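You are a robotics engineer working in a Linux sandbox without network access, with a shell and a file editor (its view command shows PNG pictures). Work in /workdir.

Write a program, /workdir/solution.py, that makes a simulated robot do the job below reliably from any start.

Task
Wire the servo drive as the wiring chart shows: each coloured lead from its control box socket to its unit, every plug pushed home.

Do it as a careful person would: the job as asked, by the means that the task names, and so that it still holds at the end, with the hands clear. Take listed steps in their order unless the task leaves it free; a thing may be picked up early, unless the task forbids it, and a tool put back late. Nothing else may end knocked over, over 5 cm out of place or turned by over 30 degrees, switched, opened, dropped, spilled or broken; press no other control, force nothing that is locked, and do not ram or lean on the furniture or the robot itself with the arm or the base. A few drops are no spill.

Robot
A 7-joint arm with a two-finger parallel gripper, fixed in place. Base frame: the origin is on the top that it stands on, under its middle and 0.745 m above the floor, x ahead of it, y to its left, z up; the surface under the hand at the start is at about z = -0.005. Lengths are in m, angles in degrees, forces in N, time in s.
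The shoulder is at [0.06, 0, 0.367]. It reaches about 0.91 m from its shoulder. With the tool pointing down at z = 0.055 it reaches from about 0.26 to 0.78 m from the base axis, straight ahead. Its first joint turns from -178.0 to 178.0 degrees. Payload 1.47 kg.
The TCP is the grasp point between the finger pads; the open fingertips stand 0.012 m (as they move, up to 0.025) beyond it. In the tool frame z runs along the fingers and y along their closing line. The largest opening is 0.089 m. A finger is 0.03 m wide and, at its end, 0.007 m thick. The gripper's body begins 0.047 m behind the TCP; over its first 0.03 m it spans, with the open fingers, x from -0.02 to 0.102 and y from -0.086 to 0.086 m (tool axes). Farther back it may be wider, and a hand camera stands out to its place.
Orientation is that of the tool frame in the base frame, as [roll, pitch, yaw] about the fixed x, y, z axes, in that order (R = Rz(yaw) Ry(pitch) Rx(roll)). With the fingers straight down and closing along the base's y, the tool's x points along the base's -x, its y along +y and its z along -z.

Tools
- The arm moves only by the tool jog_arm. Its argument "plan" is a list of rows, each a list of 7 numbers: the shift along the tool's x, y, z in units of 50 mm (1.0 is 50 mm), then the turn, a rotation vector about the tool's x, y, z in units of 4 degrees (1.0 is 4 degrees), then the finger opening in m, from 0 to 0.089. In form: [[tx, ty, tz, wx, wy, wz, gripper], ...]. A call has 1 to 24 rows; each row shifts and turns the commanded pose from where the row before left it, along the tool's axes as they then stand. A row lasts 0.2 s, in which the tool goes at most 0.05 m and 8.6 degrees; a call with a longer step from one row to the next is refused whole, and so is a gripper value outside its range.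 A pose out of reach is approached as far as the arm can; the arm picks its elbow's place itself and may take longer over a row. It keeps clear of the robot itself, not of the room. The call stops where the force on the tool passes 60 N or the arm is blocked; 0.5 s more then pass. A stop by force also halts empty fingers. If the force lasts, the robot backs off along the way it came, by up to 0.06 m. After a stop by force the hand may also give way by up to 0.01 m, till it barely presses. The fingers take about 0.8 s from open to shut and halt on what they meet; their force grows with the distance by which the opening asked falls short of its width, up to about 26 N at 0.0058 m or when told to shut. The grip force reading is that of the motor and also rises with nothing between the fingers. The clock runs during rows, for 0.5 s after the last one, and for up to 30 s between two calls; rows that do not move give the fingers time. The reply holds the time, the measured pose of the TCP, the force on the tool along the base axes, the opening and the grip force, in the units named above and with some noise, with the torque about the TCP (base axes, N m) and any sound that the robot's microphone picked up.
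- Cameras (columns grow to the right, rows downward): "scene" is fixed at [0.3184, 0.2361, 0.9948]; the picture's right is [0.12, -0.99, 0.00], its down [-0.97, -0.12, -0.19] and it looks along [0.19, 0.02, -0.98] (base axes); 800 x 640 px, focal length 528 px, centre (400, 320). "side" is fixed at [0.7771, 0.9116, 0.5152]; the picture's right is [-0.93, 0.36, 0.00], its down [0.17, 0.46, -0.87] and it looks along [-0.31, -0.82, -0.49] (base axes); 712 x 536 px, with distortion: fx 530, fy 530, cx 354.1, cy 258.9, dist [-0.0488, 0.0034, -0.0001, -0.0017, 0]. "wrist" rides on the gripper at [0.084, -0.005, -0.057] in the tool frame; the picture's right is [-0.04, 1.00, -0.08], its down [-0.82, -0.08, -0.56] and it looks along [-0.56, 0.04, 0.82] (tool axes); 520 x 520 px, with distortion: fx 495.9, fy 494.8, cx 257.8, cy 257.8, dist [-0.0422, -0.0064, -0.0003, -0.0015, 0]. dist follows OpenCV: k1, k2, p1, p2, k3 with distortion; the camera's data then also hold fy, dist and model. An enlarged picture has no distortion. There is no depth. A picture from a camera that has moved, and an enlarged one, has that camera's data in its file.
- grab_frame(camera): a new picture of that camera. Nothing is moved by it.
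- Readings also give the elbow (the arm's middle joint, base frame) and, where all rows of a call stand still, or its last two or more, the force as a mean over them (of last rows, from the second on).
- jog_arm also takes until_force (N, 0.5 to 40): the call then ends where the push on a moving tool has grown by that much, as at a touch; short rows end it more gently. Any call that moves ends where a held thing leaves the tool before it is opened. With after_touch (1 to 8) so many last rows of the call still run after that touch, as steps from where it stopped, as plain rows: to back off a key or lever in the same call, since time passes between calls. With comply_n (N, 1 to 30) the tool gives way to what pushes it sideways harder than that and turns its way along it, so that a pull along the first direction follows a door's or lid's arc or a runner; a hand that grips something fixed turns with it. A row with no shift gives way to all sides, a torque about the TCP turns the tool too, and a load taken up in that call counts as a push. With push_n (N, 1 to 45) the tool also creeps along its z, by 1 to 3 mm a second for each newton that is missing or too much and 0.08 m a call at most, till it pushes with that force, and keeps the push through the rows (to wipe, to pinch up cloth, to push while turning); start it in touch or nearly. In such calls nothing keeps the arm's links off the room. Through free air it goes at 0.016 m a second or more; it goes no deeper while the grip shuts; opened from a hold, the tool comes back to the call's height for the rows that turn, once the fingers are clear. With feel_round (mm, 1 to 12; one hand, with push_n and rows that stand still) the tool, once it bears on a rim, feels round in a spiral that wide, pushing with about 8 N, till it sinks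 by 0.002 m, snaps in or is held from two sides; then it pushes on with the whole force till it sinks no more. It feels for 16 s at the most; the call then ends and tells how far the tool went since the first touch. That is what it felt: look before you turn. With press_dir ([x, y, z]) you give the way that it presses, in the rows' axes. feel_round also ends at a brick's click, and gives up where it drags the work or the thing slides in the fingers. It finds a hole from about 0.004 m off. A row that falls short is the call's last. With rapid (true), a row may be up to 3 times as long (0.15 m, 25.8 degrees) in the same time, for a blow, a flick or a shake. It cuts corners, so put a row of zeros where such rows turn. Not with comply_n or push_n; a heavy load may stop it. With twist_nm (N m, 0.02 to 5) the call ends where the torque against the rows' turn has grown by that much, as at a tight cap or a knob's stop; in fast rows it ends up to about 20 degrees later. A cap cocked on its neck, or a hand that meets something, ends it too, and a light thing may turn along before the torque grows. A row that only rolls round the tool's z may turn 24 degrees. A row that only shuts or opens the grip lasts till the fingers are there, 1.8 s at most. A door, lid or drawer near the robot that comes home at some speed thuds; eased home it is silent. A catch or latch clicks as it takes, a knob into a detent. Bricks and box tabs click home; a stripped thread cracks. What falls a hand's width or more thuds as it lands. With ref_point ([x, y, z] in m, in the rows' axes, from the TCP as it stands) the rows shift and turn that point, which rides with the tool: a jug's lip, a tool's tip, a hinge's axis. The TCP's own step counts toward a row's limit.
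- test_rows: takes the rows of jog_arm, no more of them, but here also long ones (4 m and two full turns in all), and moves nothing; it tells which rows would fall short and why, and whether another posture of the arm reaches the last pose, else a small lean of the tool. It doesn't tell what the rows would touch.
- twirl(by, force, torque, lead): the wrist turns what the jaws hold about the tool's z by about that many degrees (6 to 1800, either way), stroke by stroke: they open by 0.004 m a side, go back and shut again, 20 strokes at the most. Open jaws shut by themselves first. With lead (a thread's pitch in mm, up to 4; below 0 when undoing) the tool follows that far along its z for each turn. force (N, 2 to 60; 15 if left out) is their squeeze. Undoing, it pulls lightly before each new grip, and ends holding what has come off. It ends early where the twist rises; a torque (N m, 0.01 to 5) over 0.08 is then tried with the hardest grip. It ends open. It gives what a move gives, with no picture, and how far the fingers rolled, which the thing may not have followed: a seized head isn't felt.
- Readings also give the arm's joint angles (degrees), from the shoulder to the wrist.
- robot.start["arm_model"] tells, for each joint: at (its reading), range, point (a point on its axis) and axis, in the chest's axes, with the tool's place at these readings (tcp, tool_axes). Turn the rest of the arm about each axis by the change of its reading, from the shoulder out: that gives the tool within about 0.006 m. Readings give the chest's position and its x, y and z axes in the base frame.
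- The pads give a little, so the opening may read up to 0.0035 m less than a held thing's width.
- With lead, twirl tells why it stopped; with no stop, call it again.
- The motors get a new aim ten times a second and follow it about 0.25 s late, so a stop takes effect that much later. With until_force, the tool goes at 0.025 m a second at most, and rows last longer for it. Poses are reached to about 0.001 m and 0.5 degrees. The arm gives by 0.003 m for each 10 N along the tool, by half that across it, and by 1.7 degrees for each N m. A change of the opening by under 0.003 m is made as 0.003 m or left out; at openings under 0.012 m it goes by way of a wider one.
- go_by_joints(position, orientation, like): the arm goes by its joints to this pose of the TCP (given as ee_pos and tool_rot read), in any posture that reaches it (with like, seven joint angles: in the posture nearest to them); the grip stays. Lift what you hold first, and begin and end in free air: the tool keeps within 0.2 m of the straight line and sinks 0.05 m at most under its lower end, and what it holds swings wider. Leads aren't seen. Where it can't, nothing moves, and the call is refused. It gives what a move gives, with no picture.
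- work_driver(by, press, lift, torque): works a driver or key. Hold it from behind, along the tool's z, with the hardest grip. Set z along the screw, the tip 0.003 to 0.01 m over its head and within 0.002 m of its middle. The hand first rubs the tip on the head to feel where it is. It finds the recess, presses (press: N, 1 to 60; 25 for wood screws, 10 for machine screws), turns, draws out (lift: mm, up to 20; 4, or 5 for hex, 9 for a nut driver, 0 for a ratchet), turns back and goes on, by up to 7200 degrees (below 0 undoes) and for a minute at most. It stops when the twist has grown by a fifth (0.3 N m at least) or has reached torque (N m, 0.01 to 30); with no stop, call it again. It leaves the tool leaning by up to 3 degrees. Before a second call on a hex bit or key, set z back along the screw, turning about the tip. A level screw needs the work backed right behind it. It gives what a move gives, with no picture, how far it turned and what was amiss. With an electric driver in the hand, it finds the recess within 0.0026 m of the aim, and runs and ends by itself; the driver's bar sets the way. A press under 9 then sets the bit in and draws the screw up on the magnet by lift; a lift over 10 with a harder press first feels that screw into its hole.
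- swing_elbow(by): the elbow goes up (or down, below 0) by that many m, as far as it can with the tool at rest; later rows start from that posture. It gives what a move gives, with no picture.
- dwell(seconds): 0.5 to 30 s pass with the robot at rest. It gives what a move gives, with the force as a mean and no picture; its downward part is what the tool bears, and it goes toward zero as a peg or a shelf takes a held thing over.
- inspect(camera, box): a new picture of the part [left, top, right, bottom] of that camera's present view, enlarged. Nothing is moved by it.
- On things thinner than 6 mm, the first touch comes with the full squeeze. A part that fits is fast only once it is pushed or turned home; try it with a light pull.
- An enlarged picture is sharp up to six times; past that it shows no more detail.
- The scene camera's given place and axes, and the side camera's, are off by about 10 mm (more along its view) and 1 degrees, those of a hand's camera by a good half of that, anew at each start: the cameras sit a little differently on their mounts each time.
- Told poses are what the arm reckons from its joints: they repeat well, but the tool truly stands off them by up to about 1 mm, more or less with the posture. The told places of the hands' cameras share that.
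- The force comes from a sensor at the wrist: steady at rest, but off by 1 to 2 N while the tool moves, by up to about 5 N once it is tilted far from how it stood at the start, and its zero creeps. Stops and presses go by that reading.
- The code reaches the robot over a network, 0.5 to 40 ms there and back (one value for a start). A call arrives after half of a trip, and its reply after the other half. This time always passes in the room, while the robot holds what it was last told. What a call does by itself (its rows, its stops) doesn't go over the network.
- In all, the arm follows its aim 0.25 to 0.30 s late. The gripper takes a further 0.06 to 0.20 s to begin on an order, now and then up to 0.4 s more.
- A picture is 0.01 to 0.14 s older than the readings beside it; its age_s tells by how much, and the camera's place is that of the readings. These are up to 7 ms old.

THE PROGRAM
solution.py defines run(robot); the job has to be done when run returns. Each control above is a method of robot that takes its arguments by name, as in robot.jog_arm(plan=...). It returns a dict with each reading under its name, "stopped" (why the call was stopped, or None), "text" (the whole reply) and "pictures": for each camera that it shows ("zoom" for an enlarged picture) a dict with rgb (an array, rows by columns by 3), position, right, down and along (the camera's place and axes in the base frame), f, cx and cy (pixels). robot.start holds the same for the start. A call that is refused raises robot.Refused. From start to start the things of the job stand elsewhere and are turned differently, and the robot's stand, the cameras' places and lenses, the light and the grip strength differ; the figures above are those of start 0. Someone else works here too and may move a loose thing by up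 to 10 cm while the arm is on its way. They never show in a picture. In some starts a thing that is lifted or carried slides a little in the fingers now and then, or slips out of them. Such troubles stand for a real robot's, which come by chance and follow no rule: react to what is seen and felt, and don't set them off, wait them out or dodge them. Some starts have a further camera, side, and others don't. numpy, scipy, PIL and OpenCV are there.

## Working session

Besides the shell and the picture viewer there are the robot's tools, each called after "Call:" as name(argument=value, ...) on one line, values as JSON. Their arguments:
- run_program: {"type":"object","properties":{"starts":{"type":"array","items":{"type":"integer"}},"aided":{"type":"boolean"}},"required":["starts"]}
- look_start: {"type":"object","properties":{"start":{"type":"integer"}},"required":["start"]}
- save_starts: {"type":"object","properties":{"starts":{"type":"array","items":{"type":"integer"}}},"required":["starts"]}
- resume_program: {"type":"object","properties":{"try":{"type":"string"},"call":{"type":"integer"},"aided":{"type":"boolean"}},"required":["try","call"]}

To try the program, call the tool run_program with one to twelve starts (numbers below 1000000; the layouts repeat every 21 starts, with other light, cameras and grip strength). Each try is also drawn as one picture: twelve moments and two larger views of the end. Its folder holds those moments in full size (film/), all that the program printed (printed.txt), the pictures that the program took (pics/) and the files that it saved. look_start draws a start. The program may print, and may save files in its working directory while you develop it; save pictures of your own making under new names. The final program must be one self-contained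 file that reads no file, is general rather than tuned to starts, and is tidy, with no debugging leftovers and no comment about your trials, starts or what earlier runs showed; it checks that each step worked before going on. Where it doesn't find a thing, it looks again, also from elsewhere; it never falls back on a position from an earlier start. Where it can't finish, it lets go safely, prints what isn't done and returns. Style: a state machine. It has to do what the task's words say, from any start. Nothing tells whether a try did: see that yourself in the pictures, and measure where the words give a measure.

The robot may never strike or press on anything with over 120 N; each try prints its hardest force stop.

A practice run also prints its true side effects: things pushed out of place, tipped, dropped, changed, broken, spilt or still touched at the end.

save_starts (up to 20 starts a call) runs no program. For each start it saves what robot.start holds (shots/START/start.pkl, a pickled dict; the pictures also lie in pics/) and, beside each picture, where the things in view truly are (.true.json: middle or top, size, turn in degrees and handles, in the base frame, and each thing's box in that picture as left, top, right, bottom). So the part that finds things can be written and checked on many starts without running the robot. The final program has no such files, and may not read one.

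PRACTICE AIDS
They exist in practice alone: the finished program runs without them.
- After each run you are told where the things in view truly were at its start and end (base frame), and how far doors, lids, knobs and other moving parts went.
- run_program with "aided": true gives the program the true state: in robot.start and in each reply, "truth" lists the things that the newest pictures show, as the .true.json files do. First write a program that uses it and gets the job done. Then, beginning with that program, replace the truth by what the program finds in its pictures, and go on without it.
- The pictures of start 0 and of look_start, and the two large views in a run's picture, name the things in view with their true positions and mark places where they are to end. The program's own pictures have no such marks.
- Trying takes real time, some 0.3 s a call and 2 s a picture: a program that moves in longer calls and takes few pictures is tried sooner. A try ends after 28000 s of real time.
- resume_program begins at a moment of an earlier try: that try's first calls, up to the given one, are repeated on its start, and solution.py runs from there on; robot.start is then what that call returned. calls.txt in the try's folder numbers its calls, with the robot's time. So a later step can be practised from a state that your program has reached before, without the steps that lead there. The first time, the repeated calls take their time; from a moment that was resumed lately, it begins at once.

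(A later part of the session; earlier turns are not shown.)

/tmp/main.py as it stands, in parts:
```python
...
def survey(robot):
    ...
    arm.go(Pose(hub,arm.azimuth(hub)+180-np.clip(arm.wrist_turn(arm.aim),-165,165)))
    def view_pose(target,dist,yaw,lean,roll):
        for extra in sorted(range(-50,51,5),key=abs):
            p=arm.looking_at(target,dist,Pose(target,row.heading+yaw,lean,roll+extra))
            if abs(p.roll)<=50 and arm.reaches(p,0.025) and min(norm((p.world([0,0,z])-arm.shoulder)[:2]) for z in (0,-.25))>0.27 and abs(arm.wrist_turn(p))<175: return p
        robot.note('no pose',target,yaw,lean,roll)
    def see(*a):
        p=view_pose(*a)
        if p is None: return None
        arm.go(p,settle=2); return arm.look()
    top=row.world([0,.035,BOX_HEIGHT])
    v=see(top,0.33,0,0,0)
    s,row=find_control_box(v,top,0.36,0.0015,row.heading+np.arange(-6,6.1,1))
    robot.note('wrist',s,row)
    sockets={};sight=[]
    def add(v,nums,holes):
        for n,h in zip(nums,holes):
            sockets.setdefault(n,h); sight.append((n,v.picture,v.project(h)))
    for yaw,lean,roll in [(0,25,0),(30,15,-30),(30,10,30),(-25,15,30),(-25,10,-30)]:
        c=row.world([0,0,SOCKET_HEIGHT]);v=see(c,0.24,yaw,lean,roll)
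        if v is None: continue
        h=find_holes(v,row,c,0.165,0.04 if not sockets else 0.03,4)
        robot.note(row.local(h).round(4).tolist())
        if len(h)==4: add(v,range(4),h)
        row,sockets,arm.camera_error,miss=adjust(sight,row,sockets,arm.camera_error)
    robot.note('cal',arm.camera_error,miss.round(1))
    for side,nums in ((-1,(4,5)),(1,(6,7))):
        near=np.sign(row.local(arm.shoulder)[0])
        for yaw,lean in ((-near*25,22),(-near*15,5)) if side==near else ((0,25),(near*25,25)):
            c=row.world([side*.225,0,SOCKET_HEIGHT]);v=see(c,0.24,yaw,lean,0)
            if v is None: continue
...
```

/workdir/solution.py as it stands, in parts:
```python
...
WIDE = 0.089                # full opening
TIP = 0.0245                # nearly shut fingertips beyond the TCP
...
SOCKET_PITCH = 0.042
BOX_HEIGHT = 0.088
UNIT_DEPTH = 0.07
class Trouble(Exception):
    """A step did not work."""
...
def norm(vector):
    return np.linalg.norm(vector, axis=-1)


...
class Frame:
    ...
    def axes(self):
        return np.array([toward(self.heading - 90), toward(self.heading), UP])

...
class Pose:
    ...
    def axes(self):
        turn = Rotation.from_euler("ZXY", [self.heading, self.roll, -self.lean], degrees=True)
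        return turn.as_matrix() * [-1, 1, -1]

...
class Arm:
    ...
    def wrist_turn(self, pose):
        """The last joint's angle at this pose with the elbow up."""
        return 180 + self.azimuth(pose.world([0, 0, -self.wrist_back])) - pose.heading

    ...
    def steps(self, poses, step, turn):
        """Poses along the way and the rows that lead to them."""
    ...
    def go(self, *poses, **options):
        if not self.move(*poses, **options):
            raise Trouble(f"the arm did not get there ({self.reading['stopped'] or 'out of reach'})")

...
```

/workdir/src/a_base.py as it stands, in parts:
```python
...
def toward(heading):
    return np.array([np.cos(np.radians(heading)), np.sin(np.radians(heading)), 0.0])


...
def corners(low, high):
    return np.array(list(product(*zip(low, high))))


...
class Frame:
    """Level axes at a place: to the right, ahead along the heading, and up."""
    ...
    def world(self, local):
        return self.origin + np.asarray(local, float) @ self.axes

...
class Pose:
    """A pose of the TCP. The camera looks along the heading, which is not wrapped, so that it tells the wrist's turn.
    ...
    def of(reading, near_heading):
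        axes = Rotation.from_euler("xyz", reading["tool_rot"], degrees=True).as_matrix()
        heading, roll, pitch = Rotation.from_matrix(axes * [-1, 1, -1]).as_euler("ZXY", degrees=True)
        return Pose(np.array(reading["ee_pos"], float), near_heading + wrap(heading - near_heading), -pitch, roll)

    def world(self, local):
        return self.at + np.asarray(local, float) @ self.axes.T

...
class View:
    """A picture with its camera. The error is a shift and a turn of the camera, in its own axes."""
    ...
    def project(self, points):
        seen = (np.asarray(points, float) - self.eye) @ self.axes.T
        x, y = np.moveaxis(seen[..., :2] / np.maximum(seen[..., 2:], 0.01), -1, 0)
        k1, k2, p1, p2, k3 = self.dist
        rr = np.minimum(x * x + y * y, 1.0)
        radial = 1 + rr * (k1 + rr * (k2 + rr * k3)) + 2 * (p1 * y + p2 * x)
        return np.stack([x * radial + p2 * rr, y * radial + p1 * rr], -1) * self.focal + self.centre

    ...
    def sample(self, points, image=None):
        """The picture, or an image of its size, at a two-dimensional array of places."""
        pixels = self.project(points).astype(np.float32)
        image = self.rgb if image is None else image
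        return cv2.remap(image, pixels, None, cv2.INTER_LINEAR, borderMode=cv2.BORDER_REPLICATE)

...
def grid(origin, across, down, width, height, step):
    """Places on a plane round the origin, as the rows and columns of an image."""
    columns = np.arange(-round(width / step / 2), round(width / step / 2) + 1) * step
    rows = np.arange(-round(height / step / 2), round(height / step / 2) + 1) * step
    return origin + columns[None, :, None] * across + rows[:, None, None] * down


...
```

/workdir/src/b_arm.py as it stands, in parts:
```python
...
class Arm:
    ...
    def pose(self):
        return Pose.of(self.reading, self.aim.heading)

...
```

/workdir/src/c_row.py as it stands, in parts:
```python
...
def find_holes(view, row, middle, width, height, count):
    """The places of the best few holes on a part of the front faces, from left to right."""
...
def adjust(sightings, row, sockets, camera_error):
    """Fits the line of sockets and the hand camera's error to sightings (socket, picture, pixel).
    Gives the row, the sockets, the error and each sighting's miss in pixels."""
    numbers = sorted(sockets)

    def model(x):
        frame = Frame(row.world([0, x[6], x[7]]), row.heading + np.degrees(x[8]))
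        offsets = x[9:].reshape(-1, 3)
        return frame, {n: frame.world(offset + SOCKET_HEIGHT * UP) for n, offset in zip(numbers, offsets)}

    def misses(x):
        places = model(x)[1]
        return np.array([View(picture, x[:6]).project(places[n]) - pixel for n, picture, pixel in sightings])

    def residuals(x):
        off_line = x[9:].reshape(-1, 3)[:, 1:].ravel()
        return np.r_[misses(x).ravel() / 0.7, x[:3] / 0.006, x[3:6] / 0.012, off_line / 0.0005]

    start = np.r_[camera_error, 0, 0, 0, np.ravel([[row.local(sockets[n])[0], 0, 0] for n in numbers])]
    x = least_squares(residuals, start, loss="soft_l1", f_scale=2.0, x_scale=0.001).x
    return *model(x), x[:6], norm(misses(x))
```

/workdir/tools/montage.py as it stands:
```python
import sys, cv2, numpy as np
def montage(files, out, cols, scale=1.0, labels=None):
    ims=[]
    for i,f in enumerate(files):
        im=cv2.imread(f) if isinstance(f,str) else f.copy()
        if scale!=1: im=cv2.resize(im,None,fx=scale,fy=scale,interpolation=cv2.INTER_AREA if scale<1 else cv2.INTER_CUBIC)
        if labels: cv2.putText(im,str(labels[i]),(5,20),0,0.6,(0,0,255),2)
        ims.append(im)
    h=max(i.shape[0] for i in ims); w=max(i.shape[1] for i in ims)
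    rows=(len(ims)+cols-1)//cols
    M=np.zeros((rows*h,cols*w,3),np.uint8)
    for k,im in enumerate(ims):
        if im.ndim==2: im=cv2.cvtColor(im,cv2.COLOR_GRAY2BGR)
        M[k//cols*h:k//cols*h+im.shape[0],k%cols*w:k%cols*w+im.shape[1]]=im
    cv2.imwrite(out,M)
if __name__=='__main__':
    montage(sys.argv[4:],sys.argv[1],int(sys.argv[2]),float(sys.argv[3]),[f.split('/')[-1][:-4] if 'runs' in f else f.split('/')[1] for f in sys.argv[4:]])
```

```bash
cd /workdir; d=$(ls -d runs/* | tail -1); cut -c1-230 $d/trace.txt | grep -v grab_frame
```

```text
scene 0.8945735096931458 Frame(origin=array([ 0.3604, -0.457 , -0.005 ]), heading=-4.0)
  1 jog_arm {'plan': 9} 4.7 [0.21, -0.4463, 0.2956] [-179.9, 0.2, -134.8] F [0.3, 0.0, -0.1] g 0.0887 q [-91, 2, 19, 120, -1, 58, 64] []
  2 jog_arm {'plan': 11} 8.3 [0.3095, -0.4548, 0.3073] [-180.0, -0.2, 176.2] F [0.3, 0.0, 0.1] g 0.0887 q [-86, 12, 27, 108, -6, 62, 127] ['mean force: [0.28, 0.19, 0.14]']
wrist 0.874148964881897 Frame(origin=array([ 0.3529, -0.4606, -0.005 ]), heading=-3.0)
  4 jog_arm {'plan': 7} 10.4 [0.2558, -0.4547, 0.1544] [-179.9, 24.9, 177.0] F [0.9, 0.4, 0.0] g 0.0887 q [-105, 21, 32, 130, 29, 27, 83] ['mean force: [0.69, 0.24, -0.21]']
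[[-0.0644, 0.0, 0.036], [-0.0206, 0.0, 0.0355], [0.0233, 0.0, 0.0351], [0.0673, 0.0, 0.0346]]
  6 jog_arm {'plan': 10} 13.2 [0.0639, -0.4244, 0.2783] [-149.1, 13.1, -146.2] F [-0.2, 0.7, -0.3] g 0.0887 q [-124, -13, 23, 144, 52, 46, 12] ['mean force: [-0.54, 0.98, 0.08]']
[[-0.0561, -0.0, 0.0324], [0.0044, 0.0, 0.0317], [0.0754, 0.0, 0.0309]]
  8 jog_arm {'plan': 12} 16.3 [0.1296, -0.5304, 0.2891] [154.8, 8.9, -157.9] F [1.6, -0.2, -0.1] g 0.0887 q [-100, 42, 28, 66, -14, 102, 82] ['mean force: [1.36, -0.08, 0.15]']
[[-0.0578, -0.0, 0.0471], [0.014, 0.0, 0.0346], [0.0429, 0.0, 0.0409]]
  10 jog_arm {'plan': 12} 19.4 [0.0634, -0.4719, 0.2789] [149.2, 13.0, 143.6] F [1.8, 0.0, 0.1] g 0.0887 q [-119, 22, 21, 100, 17, 83, 109] ['mean force: [1.79, 0.02, 0.05]']
[[-0.065, -0.0, 0.0382], [0.0554, 0.0, 0.045]]
  12 jog_arm {'plan': 12} 22.5 [0.1338, -0.3689, 0.2887] [-154.6, 9.3, 155.6] F [-1.2, 0.7, -0.1] g 0.0887 q [-108, -37, 37, 162, 26, 26, 114] ['mean force: [-1.19, 0.6, -0.02]']
[[-0.0748, 0.0, 0.0538], [-0.0003, 0.0, 0.044], [0.0284, 0.0, 0.0515], [0.0714, 0.0, 0.0465]]
cal [ 0.0116  0.0046 -0.194   0.0283 -0.4171 -0.0274] [20.   2.5  0.5  0.9  2.5 17.   2.4  2.5]
  14 jog_arm {'plan': 12} 25.8 [0.3838, -0.309, 0.0946] [179.9, 21.8, -162.2] F [1.0, 0.2, 0.1] g 0.0887 q [-79, 24, 31, 138, 34, 15, 78] ['mean force: [1.39, 0.3, 0.18]']
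[[-0.2782, -0.0, 0.039], [-0.2242, 0.0, 0.0436]]
  16 jog_arm {'plan': 6} 27.7 [0.3762, -0.313, 0.0865] [179.3, 5.8, -170.0] F [17.9, 28.1, 24.3] g 0.0893 q [-49, 22, 3, 136, 12, 20, 113] ['mean force: [17.39, 27.75, 24.66]']
```

```bash
cd /workdir && cut -c1-200 runs/009_start0/trace.txt | grep -v grab_frame; ls runs/009_start1/pics | grep png | tr '\n' ' '; cat > tools/load.py <<'E'
import sys,glob,pickle,json
sys.path.insert(0,'/workdir/tools')
for f in sorted(glob.glob('/workdir/src/[a-z]_*.py')): exec(compile(open(f).read(),f,'exec'))
from montage import montage
np.set_printoptions(precision=4,suppress=True,linewidth=200)
def loadpic(path):
    d=json.load(open(path[:-4]+'.json')); d['rgb']=cv2.imread(path)[:,:,::-1].copy(); return d
E
cat > /tmp/t.py <<'E'
exec(open('tools/load.py').read())
fs=sorted(glob.glob('runs/009_start1/pics/*wrist.png'))
v=View(loadpic(fs[2]));row=Frame(np.array([ 0.3529, -0.4606, -0.005 ]),-3.0)
h=find_holes(v,row,row.world([0,0,.042]),.165,.04,4)
print(adjust([(n,v.picture,v.project(x)) for n,x in enumerate(h)],row,dict(enumerate(h)),np.zeros(6)))
montage(fs[1:4]+sorted(glob.glob('runs/009_start0/film/*'))[-3:],'view/a.png',3,0.7)
E
python3 /tmp/t.py
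```

```text
scene 0.8334465026855469 Frame(origin=array([ 0.5985,  0.0924, -0.005 ]), heading=320.0)
  1 jog_arm {'plan': 2} 2.5 [0.3877, -0.1117, 0.2961] [-179.7, 0.0, -179.6] F [0.1, -0.2, -0.1] g 0.0889 q [-46, -24, 25, 144, 12, 59, 151] []
  2 jog_arm {'plan': 8} 5.5 [0.4839, 0.1881, 0.295] [179.9, 0.0, -137.2] F [0.0, -0.2, -0.2] g 0.0889 q [-27, 1, 52, 121, -1, 58, 162] []
  3 jog_arm {'plan': 24} 11.6 [0.513, 0.1578, 0.298] [-180.0, 0.1, 4.4] F [0.2, -0.1, 0.1] g 0.0889 q [-36, 7, 57, 118, -6, 59, 20] []
  4 jog_arm {'plan': 24} 17.0 [0.5416, 0.1279, 0.2998] [-180.0, 0.2, 139.9] F [0.5, -0.3, -0.2] g 0.0889 q [-53, 21, 75, 113, -23, 63, -108] []
  5 jog_arm {'plan': 1} 17.8 [0.5415, 0.1279, 0.2998] [-180.0, 0.2, 139.9] F [0.4, -0.2, -0.1] g 0.0889 q [-53, 21, 75, 113, -23, 63, -108] ['mean force: [0.37, -0.28, -0.2]']
wrist 0.889617383480072 Frame(origin=array([ 0.5962,  0.099 , -0.005 ]), heading=322.0)
  7 jog_arm {'plan': 7} 19.9 [0.5095, 0.1598, 0.1445] [179.8, 25.1, 141.9] F [0.3, -0.4, 0.1] g 0.0889 q [-22, 24, 48, 131, -70, 42, -61] ['mean force: [0.4, -0.24, -0.3]']
[[-0.0655, -0.0, 0.0369], [-0.0218, -0.0, 0.0368], [0.022, 0.0, 0.0368], [0.0658, 0.0, 0.0367]]
  9 jog_arm {'plan': 10} 22.6 [0.3638, 0.2891, 0.2648] [-149.2, 13.0, 179.3] F [0.1, -0.5, 0.2] g 0.0889 q [-3, 22, 67, 116, -42, 86, -94] ['mean force: [-0.18, -0.45, 0.31]']
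[[-0.048, -0.0, 0.0428], [-0.0176, 0.0, 0.0349], [0.0164, -0.0, 0.0344], [0.0539, 0.0, 0.0343]]
no pose [ 0.9662 -0.1927 -0.3811] 30 10 30
no pose [ 0.9662 -0.1927 -0.3811] -25 15 30
no pose [ 0.9662 -0.1927 -0.3811] -25 10 -30
cal [-0.0026 -0.0092 -0.0014 -0.0991  0.1253  0.0028] [ 1.1  0.2  1.2  1.2 12.4  1.   2.7  1.4]
no pose [ 1.1077 -0.0177 -0.3811] 0 25 0
no pose [ 1.1077 -0.0177 -0.3811] 25.0 25 0
no pose [ 0.8248 -0.3677 -0.3811] -25.0 22 0
no pose [ 0.8248 -0.3677 -0.3811] -15.0 5 0
cal [-0.0026 -0.0092 -0.0014 -0.0991  0.1253  0.0028] [ 1.1  0.2  1.2  1.2 12.4  1.   2.7  1.4] Frame(origin=array([ 0.9662, -0.1927, -0.4231]), heading=np.float64(321.04692195519175)) [[-0.1544  0.00
 [-0.0042 -0.0002  0.0418]
 [ 0.1508 -0.      0.042 ]
 [ 0.3171  0.0001  0.0421]]
  11 jog_arm {'plan': 8} 25.2 [0.4839, 0.1883, 0.2958] [-180.0, 0.0, 141.0] F [-0.1, -0.3, 0.0] g 0.0889 q [-56, 5, 81, 121, -6, 58, -112] []
  12 jog_arm {'plan': 15} 27.7 [0.7015, 0.0546, 0.0872] [-179.7, 33.4, 141.1] F [0.1, -1.0, 1.1] g 0.0889 q [-13, 50, 28, 98, -84, 42, -70] ['stops so far: 1, the hardest at 106 N', 'stopped in row 11
000_scene.png 000_side.png 000_wrist.png 004_wrist.png 006_wrist.png 008_wrist.png 011_wrist.png 013_wrist.png 016_wrist.png 018_wrist.png 021_wrist.png (Frame(origin=array([ 0.1609, -0.4505,  0.1218]), heading=np.float64(-3.8491245815039363)), {0: array([ 0.1608, -0.4522,  0.1638]), 1: array([ 0.1606, -0.454 ,  0.1638]), 2: array([ 0.1605, -0.4558,  0.1638]), 3: array([ 0.1604, -0.4576,  0.1638])}, array([ 0., -0.,  0.,  0.,  0., -0.]), array([0., 0., 0., 0.]))
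```

View /workdir/view/a.png

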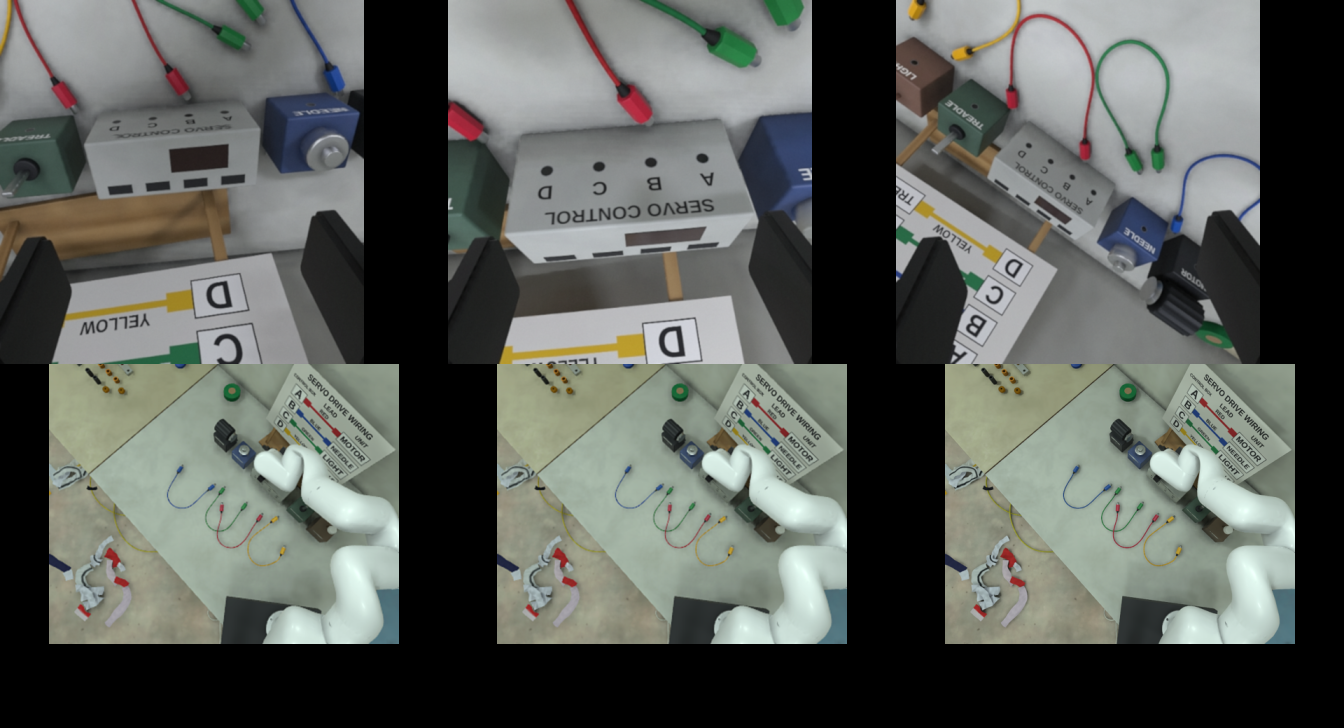

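```bash
cd /workdir && cat > /tmp/t.py <<'E'
exec(open('tools/load.py').read())
ims=[]
for i in (3,10,31):
    v=View(loadpic(f'shots/{i}/pics/000_scene.png'))
    im=v.sample(grid(np.array([0,0,.1]),toward(0),toward(-90),.6,.6,.0012))[:,:,::-1].copy()
    for k in range(-2,3):
        c=int(250+k*.1/.0012);im[c,::4]=(0,0,255);im[::4,c]=(0,0,255)
    ims.append(im)
def hand(g):
    tip=0.0248-0.0128*(g/0.089)**2.7
    B=[((-.015,g/2,-.012),(.015,g/2+.007,tip)),((-.01,g/2,-.012),(.01,g/2+.012,tip-.004)),((-.012,0,-.077),(.012,g/2+.042,-.012))]
    B+=[((a[0],-b[1],a[2]),(b[0],-a[1],b[2])) for a,b in B]
    B+=[((-.02,-.05,-.08),(.02,.05,-.047)),((-.038,-.05,-.15),(.038,.05,-.1)),((-.056,-.022,-.125),(-.03,.022,-.082)),((.072,-.02,-.085),(.11,.02,-.047))]
    return [corners(*b) for b in B]
def draw(v,pose,g,crop=None):
    im=v.rgb[:,:,::-1].copy();k=1
    if crop: k=4;im=cv2.resize(im,None,fx=k,fy=k,interpolation=cv2.INTER_CUBIC)
    for s in hand(g): cv2.polylines(im,[cv2.convexHull((v.project(pose.world(s))*k).astype(np.int32))],True,(0,0,255))
    if crop:
        c=(v.project(pose.world([0,0,-.05]))*k).astype(int);im=im[max(0,c[1]-260):c[1]+260,max(0,c[0]-330):c[0]+330]
    return im
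ims.append(draw(View(loadpic('runs/006_start0/pics/023_zoom.png')),Pose(np.array([0.4989, 0.1859, 0.0635]),-28.7),.0156))
for i in (4,12):
    d=pickle.load(open(f'shots/{i}/start.pkl','rb'))
    ims.append(draw(View(d['pictures']['side']),Pose.of(d,0),.089,1))
montage(ims,'view/a.png',3,0.8)
E
python3 /tmp/t.py
```

```text
(no output)
```

View /workdir/view/a.png

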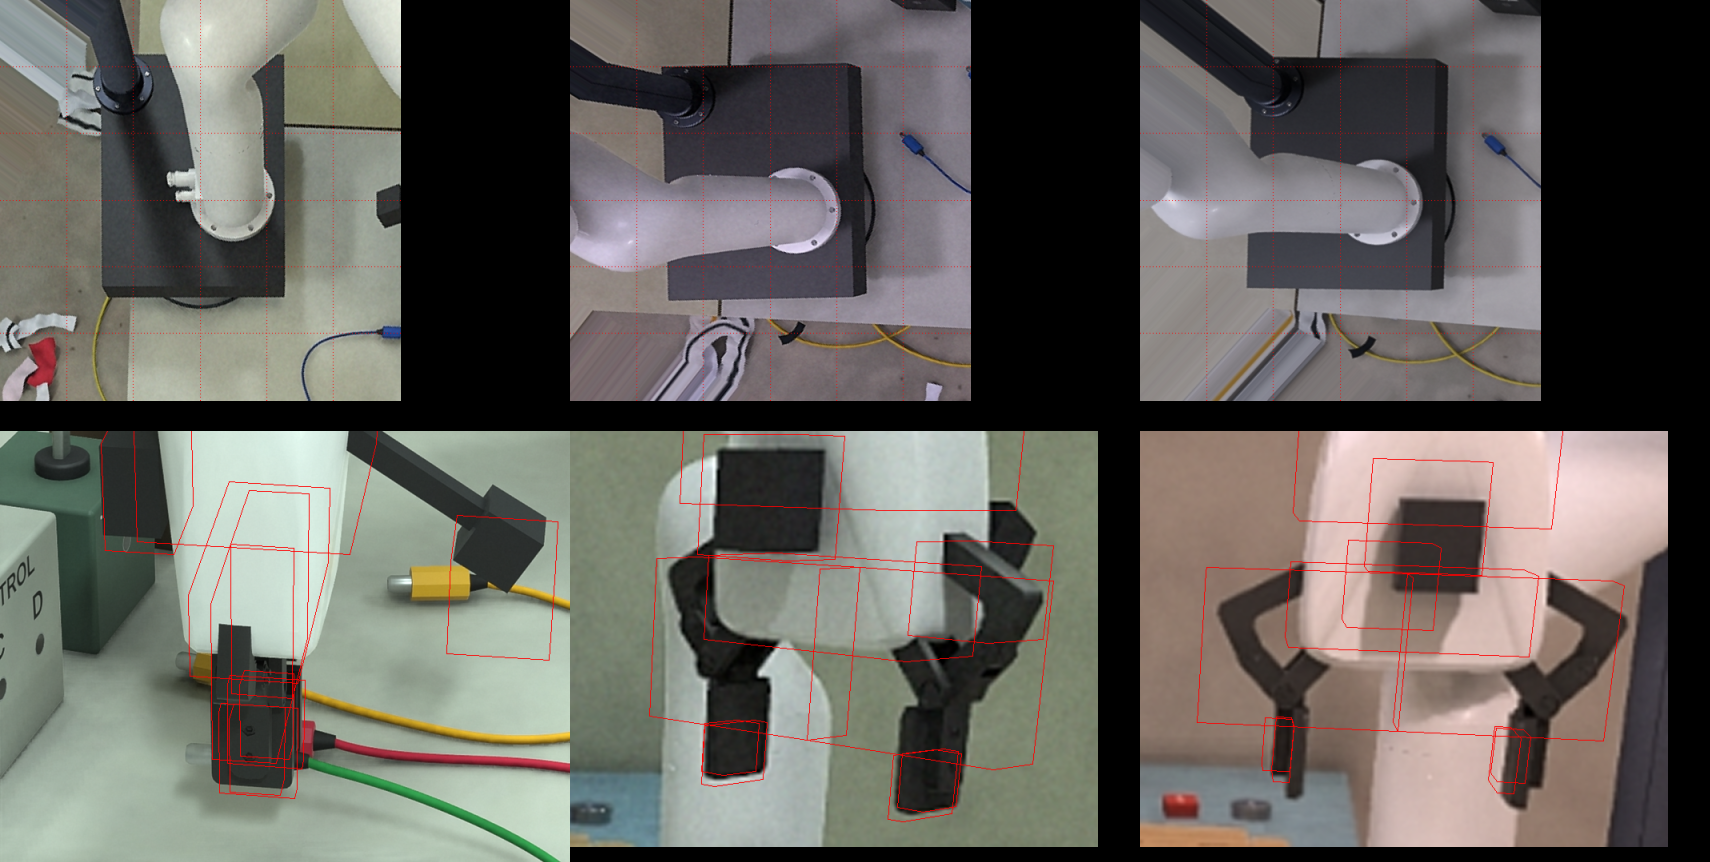

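```bash
cd /workdir && python3 - <<'E'
s=open('src/c_row.py').read()
s=s.replace("""        off_line = x[9:].reshape(-1, 3)[:, 1:].ravel()
        return np.r_[misses(x).ravel() / 0.7, x[:3] / 0.006, x[3:6] / 0.012, off_line / 0.0005]
""","""        offsets = x[9:].reshape(-1, 3)
        return np.r_[misses(x).ravel() / 1.0, x[:3] / 0.005, x[3:6] / 0.01, x[6:8] / 0.03,
                     offsets[:, 1:].ravel() / 0.0005, offsets[:4, 0].sum() / 0.0005,
                     (np.diff(offsets[:4, 0]) - SOCKET_PITCH) / 0.003]
""")
s=s.replace("row.world([0, x[6], x[7]]), row.heading + np.degrees(x[8]))","row.world(x[6:9]), row.heading + np.degrees(x[9]))").replace("x[9:].reshape","x[10:].reshape").replace("x[6:8] / 0.03","x[6:9] / 0.03").replace("camera_error, 0, 0, 0,","camera_error, np.zeros(4),")
open('src/c_row.py','w').write(s)
E
cat > src/d_room.py <<'E'
# ----------------------------------------------------------------------------------------------- room to move

def finger_boxes(opening):
    """The fingers as boxes (low and high corner) in the tool's axes."""
    tip, inner = TIP - 0.0125 * (opening / WIDE) ** 3, opening / 2
    parts = [(0.015, 0.007, -0.025, tip), (0.011, 0.012, -0.025, tip - 0.004), (0.014, 0.02, -0.047, tip - 0.036),
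             (0.008, 0.042, -0.085, tip - 0.055)]
    return [((-x, side * inner, top), (x, side * (inner + thick), end))
            for x, thick, top, end in parts for side in (-1, 1)]


def hand_points(opening):
    """Points that fill the fingers, the gripper's body, its camera and the wrist, in the tool's axes."""
    body = [((-0.02, -0.05, -0.08), (0.02, 0.05, -0.047)), ((-0.03, -0.05, -0.1), (0.03, 0.05, -0.08)),
            ((-0.04, -0.05, -0.29), (0.04, 0.05, -0.1)), ((-0.056, -0.02, -0.125), (-0.03, 0.02, -0.082)),
            ((0.075, -0.02, -0.085), (0.112, 0.02, -0.047))]
    return np.array([point for low, high in finger_boxes(opening) + body for point in
                     product(*(np.linspace(a, b, int(abs(b - a) / 0.025) + 2) for a, b in zip(low, high)))])


class Room:
    """What the hand has to keep clear of, as boxes: (frame, low corner, high corner)."""

    def __init__(self, row, unit_places):
        base = Frame(np.zeros(3), 90.0)
        self.table = row.origin[2]
        self.units = [(row, (-0.092, 0, 0), (0.092, UNIT_DEPTH, BOX_HEIGHT + 0.003))]
        for place, (half, front, top) in product(unit_places, [(0.042, 0, 0.074), (0.047, 0.005, 0.135),
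                                                               (0.02, 0.005, 0.17)]):
            self.units.append((row, (place - half, front, 0), (place + half, UNIT_DEPTH, top)))
        self.stand = [(base, (-0.145, -0.13, -0.02), (0.14, 0.225, 0.102)), (base, (-0.04, -0.1, 0), (0.16, 0.1, 0.45))]
        self.chart = [(row, (-0.45, 0.09, 0), (0.45, 0.5, 0.42)), (row, (-2, 0.2, 0), (2, 1, 2))]
        self.plugs = {}

    @property
    def boxes(self):
        return self.units + self.stand + self.chart + list(self.plugs.values())

    def distance(self, points, boxes=None):
        gaps = []
        for frame, low, high in boxes or self.boxes:
            local = frame.local(points)
            gaps.append(norm(np.maximum(np.maximum(low - local, local - high), 0)))
        return np.min(gaps, 0)

    def clearance(self, poses, opening):
        hand = hand_points(opening)
        points = np.array([pose.world(hand) for pose in poses])
        over_table = points[:, hand[:, 2] < -0.02, 2].min() - self.table
        return min(self.distance(points).min(), over_table)


def solids(boxes, margin=0.0):
    return [frame.world(corners(np.array(low) - margin, np.array(high) + margin)) for frame, low, high in boxes]


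E
python3 - <<'E'
s=open('/tmp/main.py').read()
s=s.replace("    def view_pose(","""    room=lambda:Room(row,[-.28,-.17,.17,.28])
    def travel(p):
        for z in (None,0.16,0.24,0.3):
            way=[p] if z is None else [replace(q,at=np.r_[q.at[:2],max(q.at[2],z)]) for q in (arm.aim,p)]+[p]
            if room().clearance(arm.steps(way,0.03,10)[0],arm.opening)>0.015: return arm.go(*way,settle=2)
        raise Trouble('no way')
    def view_pose(""").replace("abs(arm.wrist_turn(p))<175:","abs(arm.wrist_turn(p))<175 and room().clearance([p],WIDE)>0.025 and p.at[2]>0.08:").replace("arm.go(p,settle=2)","travel(p)").replace("row.local(h).round(4).tolist()","[row.local(x).round(4).tolist() for x in h]")
s=s.replace("0.24,yaw","0.26,yaw")
open('/tmp/main.py','w').write(s)
E
cat src/[a-z]_*.py src/dev.py /tmp/main.py > solution.py
```

```text
(no output)
```

Call:
run_program(starts=[0], aided=true)

```text
start 0: the program ran to its end; ended at 69 s after 49 calls; force stops 0; side effects: none; picture: runs/010_start0/film.png
truly, at the start (base frame, m): red lead middle [0.375, 0.22, -0.001]; red plug middle [0.485, 0.28, 0.003], turned -87.0 degrees; red plug middle [0.461, 0.112, 0.003], turned -119.0 degrees; blue lead middle [0.517, 0.464, -0.003]; blue plug middle [0.638, 0.49, 0.003], turned -113.0 degrees; blue plug middle [0.571, 0.337, 0.003], turned -133.0 degrees; green lead middle [0.442, 0.286, -0.003]; green plug middle [0.561, 0.288, 0.003], turned -119.0 degrees; green plug middle [0.504, 0.183, 0.003], turned -119.0 degrees; yellow lead middle [0.331, 0.096, -0.003]; yellow plug middle [0.462, 0.047, 0.003], turned -135.0 degrees; yellow plug middle [0.335, 0.001, 0.003], turned -109.0 degrees; wiring chart middle [0.738, -0.015,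 0.192], turned -135.0 degrees; pattern weight middle [0.387, -0.447, 0.017], turned -69.0 degrees
truly, at the end (base frame, m): red lead middle [0.375, 0.22, -0.001]; red plug middle [0.485, 0.28, 0.003], turned -87.0 degrees; red plug middle [0.461, 0.112, 0.003], turned -119.0 degrees; blue lead middle [0.517, 0.464, -0.003]; blue plug middle [0.638, 0.49, 0.003], turned -113.0 degrees; blue plug middle [0.571, 0.337, 0.003], turned -133.0 degrees; green lead middle [0.442, 0.286, -0.003]; green plug middle [0.561, 0.288, 0.003], turned -119.0 degrees; green plug middle [0.504, 0.183, 0.003], turned -119.0 degrees; yellow lead middle [0.331, 0.096, -0.003]; yellow plug middle [0.462, 0.047, 0.003], turned -135.0 degrees; yellow plug middle [0.335, 0.001, 0.003], turned -109.0 degrees; wiring chart middle [0.738, -0.015, 0.192], turned -135.0 degrees
miss 3.2 err [ 2.6346  1.2483  2.0735 -7.0927  4.3694 -2.19  ] h 0.04221894327325161 time 44
```

```bash
cd /workdir; d=$(ls -d runs/* | tail -1); cut -c1-330 $d/trace.txt | grep -v "grab_frame\|jog_arm"
```

```text
scene 0.8334465026855469 Frame(origin=array([ 0.5985,  0.0924, -0.005 ]), heading=320.0)
wrist 0.8954741358757019 Frame(origin=array([ 0.5962,  0.099 , -0.005 ]), heading=322.0)
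[[-0.0653, 0.0, 0.0371], [-0.0218, 0.0, 0.037], [0.0218, -0.0, 0.037], [0.0654, -0.0, 0.0369]]
[[-0.0635, 0.0, 0.0439], [-0.0215, 0.0, 0.0438], [0.0205, 0.0, 0.0437], [0.0623, 0.0, 0.0437]]
[[-0.0641, -0.0, 0.0427], [-0.0218, 0.0, 0.0424], [0.0205, 0.0, 0.042], [0.0629, 0.0, 0.0417]]
[[-0.0621, -0.0, 0.0423], [-0.0203, -0.0, 0.0423], [0.0216, 0.0, 0.0425], [0.0635, -0.0, 0.0426]]
[[-0.0621, -0.0, 0.0447], [-0.021, -0.0, 0.0447], [0.0202, 0.0, 0.0446], [0.0615, -0.0, 0.0445]]
cal [ 0.002   0.0013  0.0018 -0.0076  0.0018  0.0016] [1.4 1.3 1.2 1.1 0.1 0.2 0.2 0.1 0.6 0.4 0.3 0.4 0.8 0.6 0.3 0.  3.4 3.  2.7 2.4]
[[-0.283, 0.0, 0.0435], [-0.1699, -0.0, 0.0437]]
[[-0.2815, 0.0, 0.0429], [-0.1683, 0.0, 0.0429]]
[[0.1693, 0.0, 0.0405], [0.2858, 0.0, 0.0405]]
[[0.1693, 0.0, 0.0407], [0.2858, 0.0, 0.0404]]
cal [ 0.0026  0.0012  0.0021 -0.0071  0.0044 -0.0022] [1.4 1.3 1.2 1.1 0.1 0.1 0.1 0.1 0.7 0.5 0.4 0.3 0.8 0.6 0.3 0.1 3.2 2.9 2.7 2.5 0.8 1.2 0.8 0.9 0.7 0.6 0.7 0.6] Frame(origin=array([ 0.5905,  0.1046, -0.0048]), heading=np.float64(321.53425401850177)) [[-0.0624 -0.0002  0.0421]
 [-0.0209 -0.0001  0.042 ]
 [ 0.0208 -0.0001  0.042 ]
 [ 0.0625 -0.      0.042 ]
 [-0.2834  0.0001  0.042 ]
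 [-0.1691  0.0002  0.042 ]
 [ 0.1694  0.0001  0.0419]
 [ 0.2848  0.0001  0.042 ]]
```

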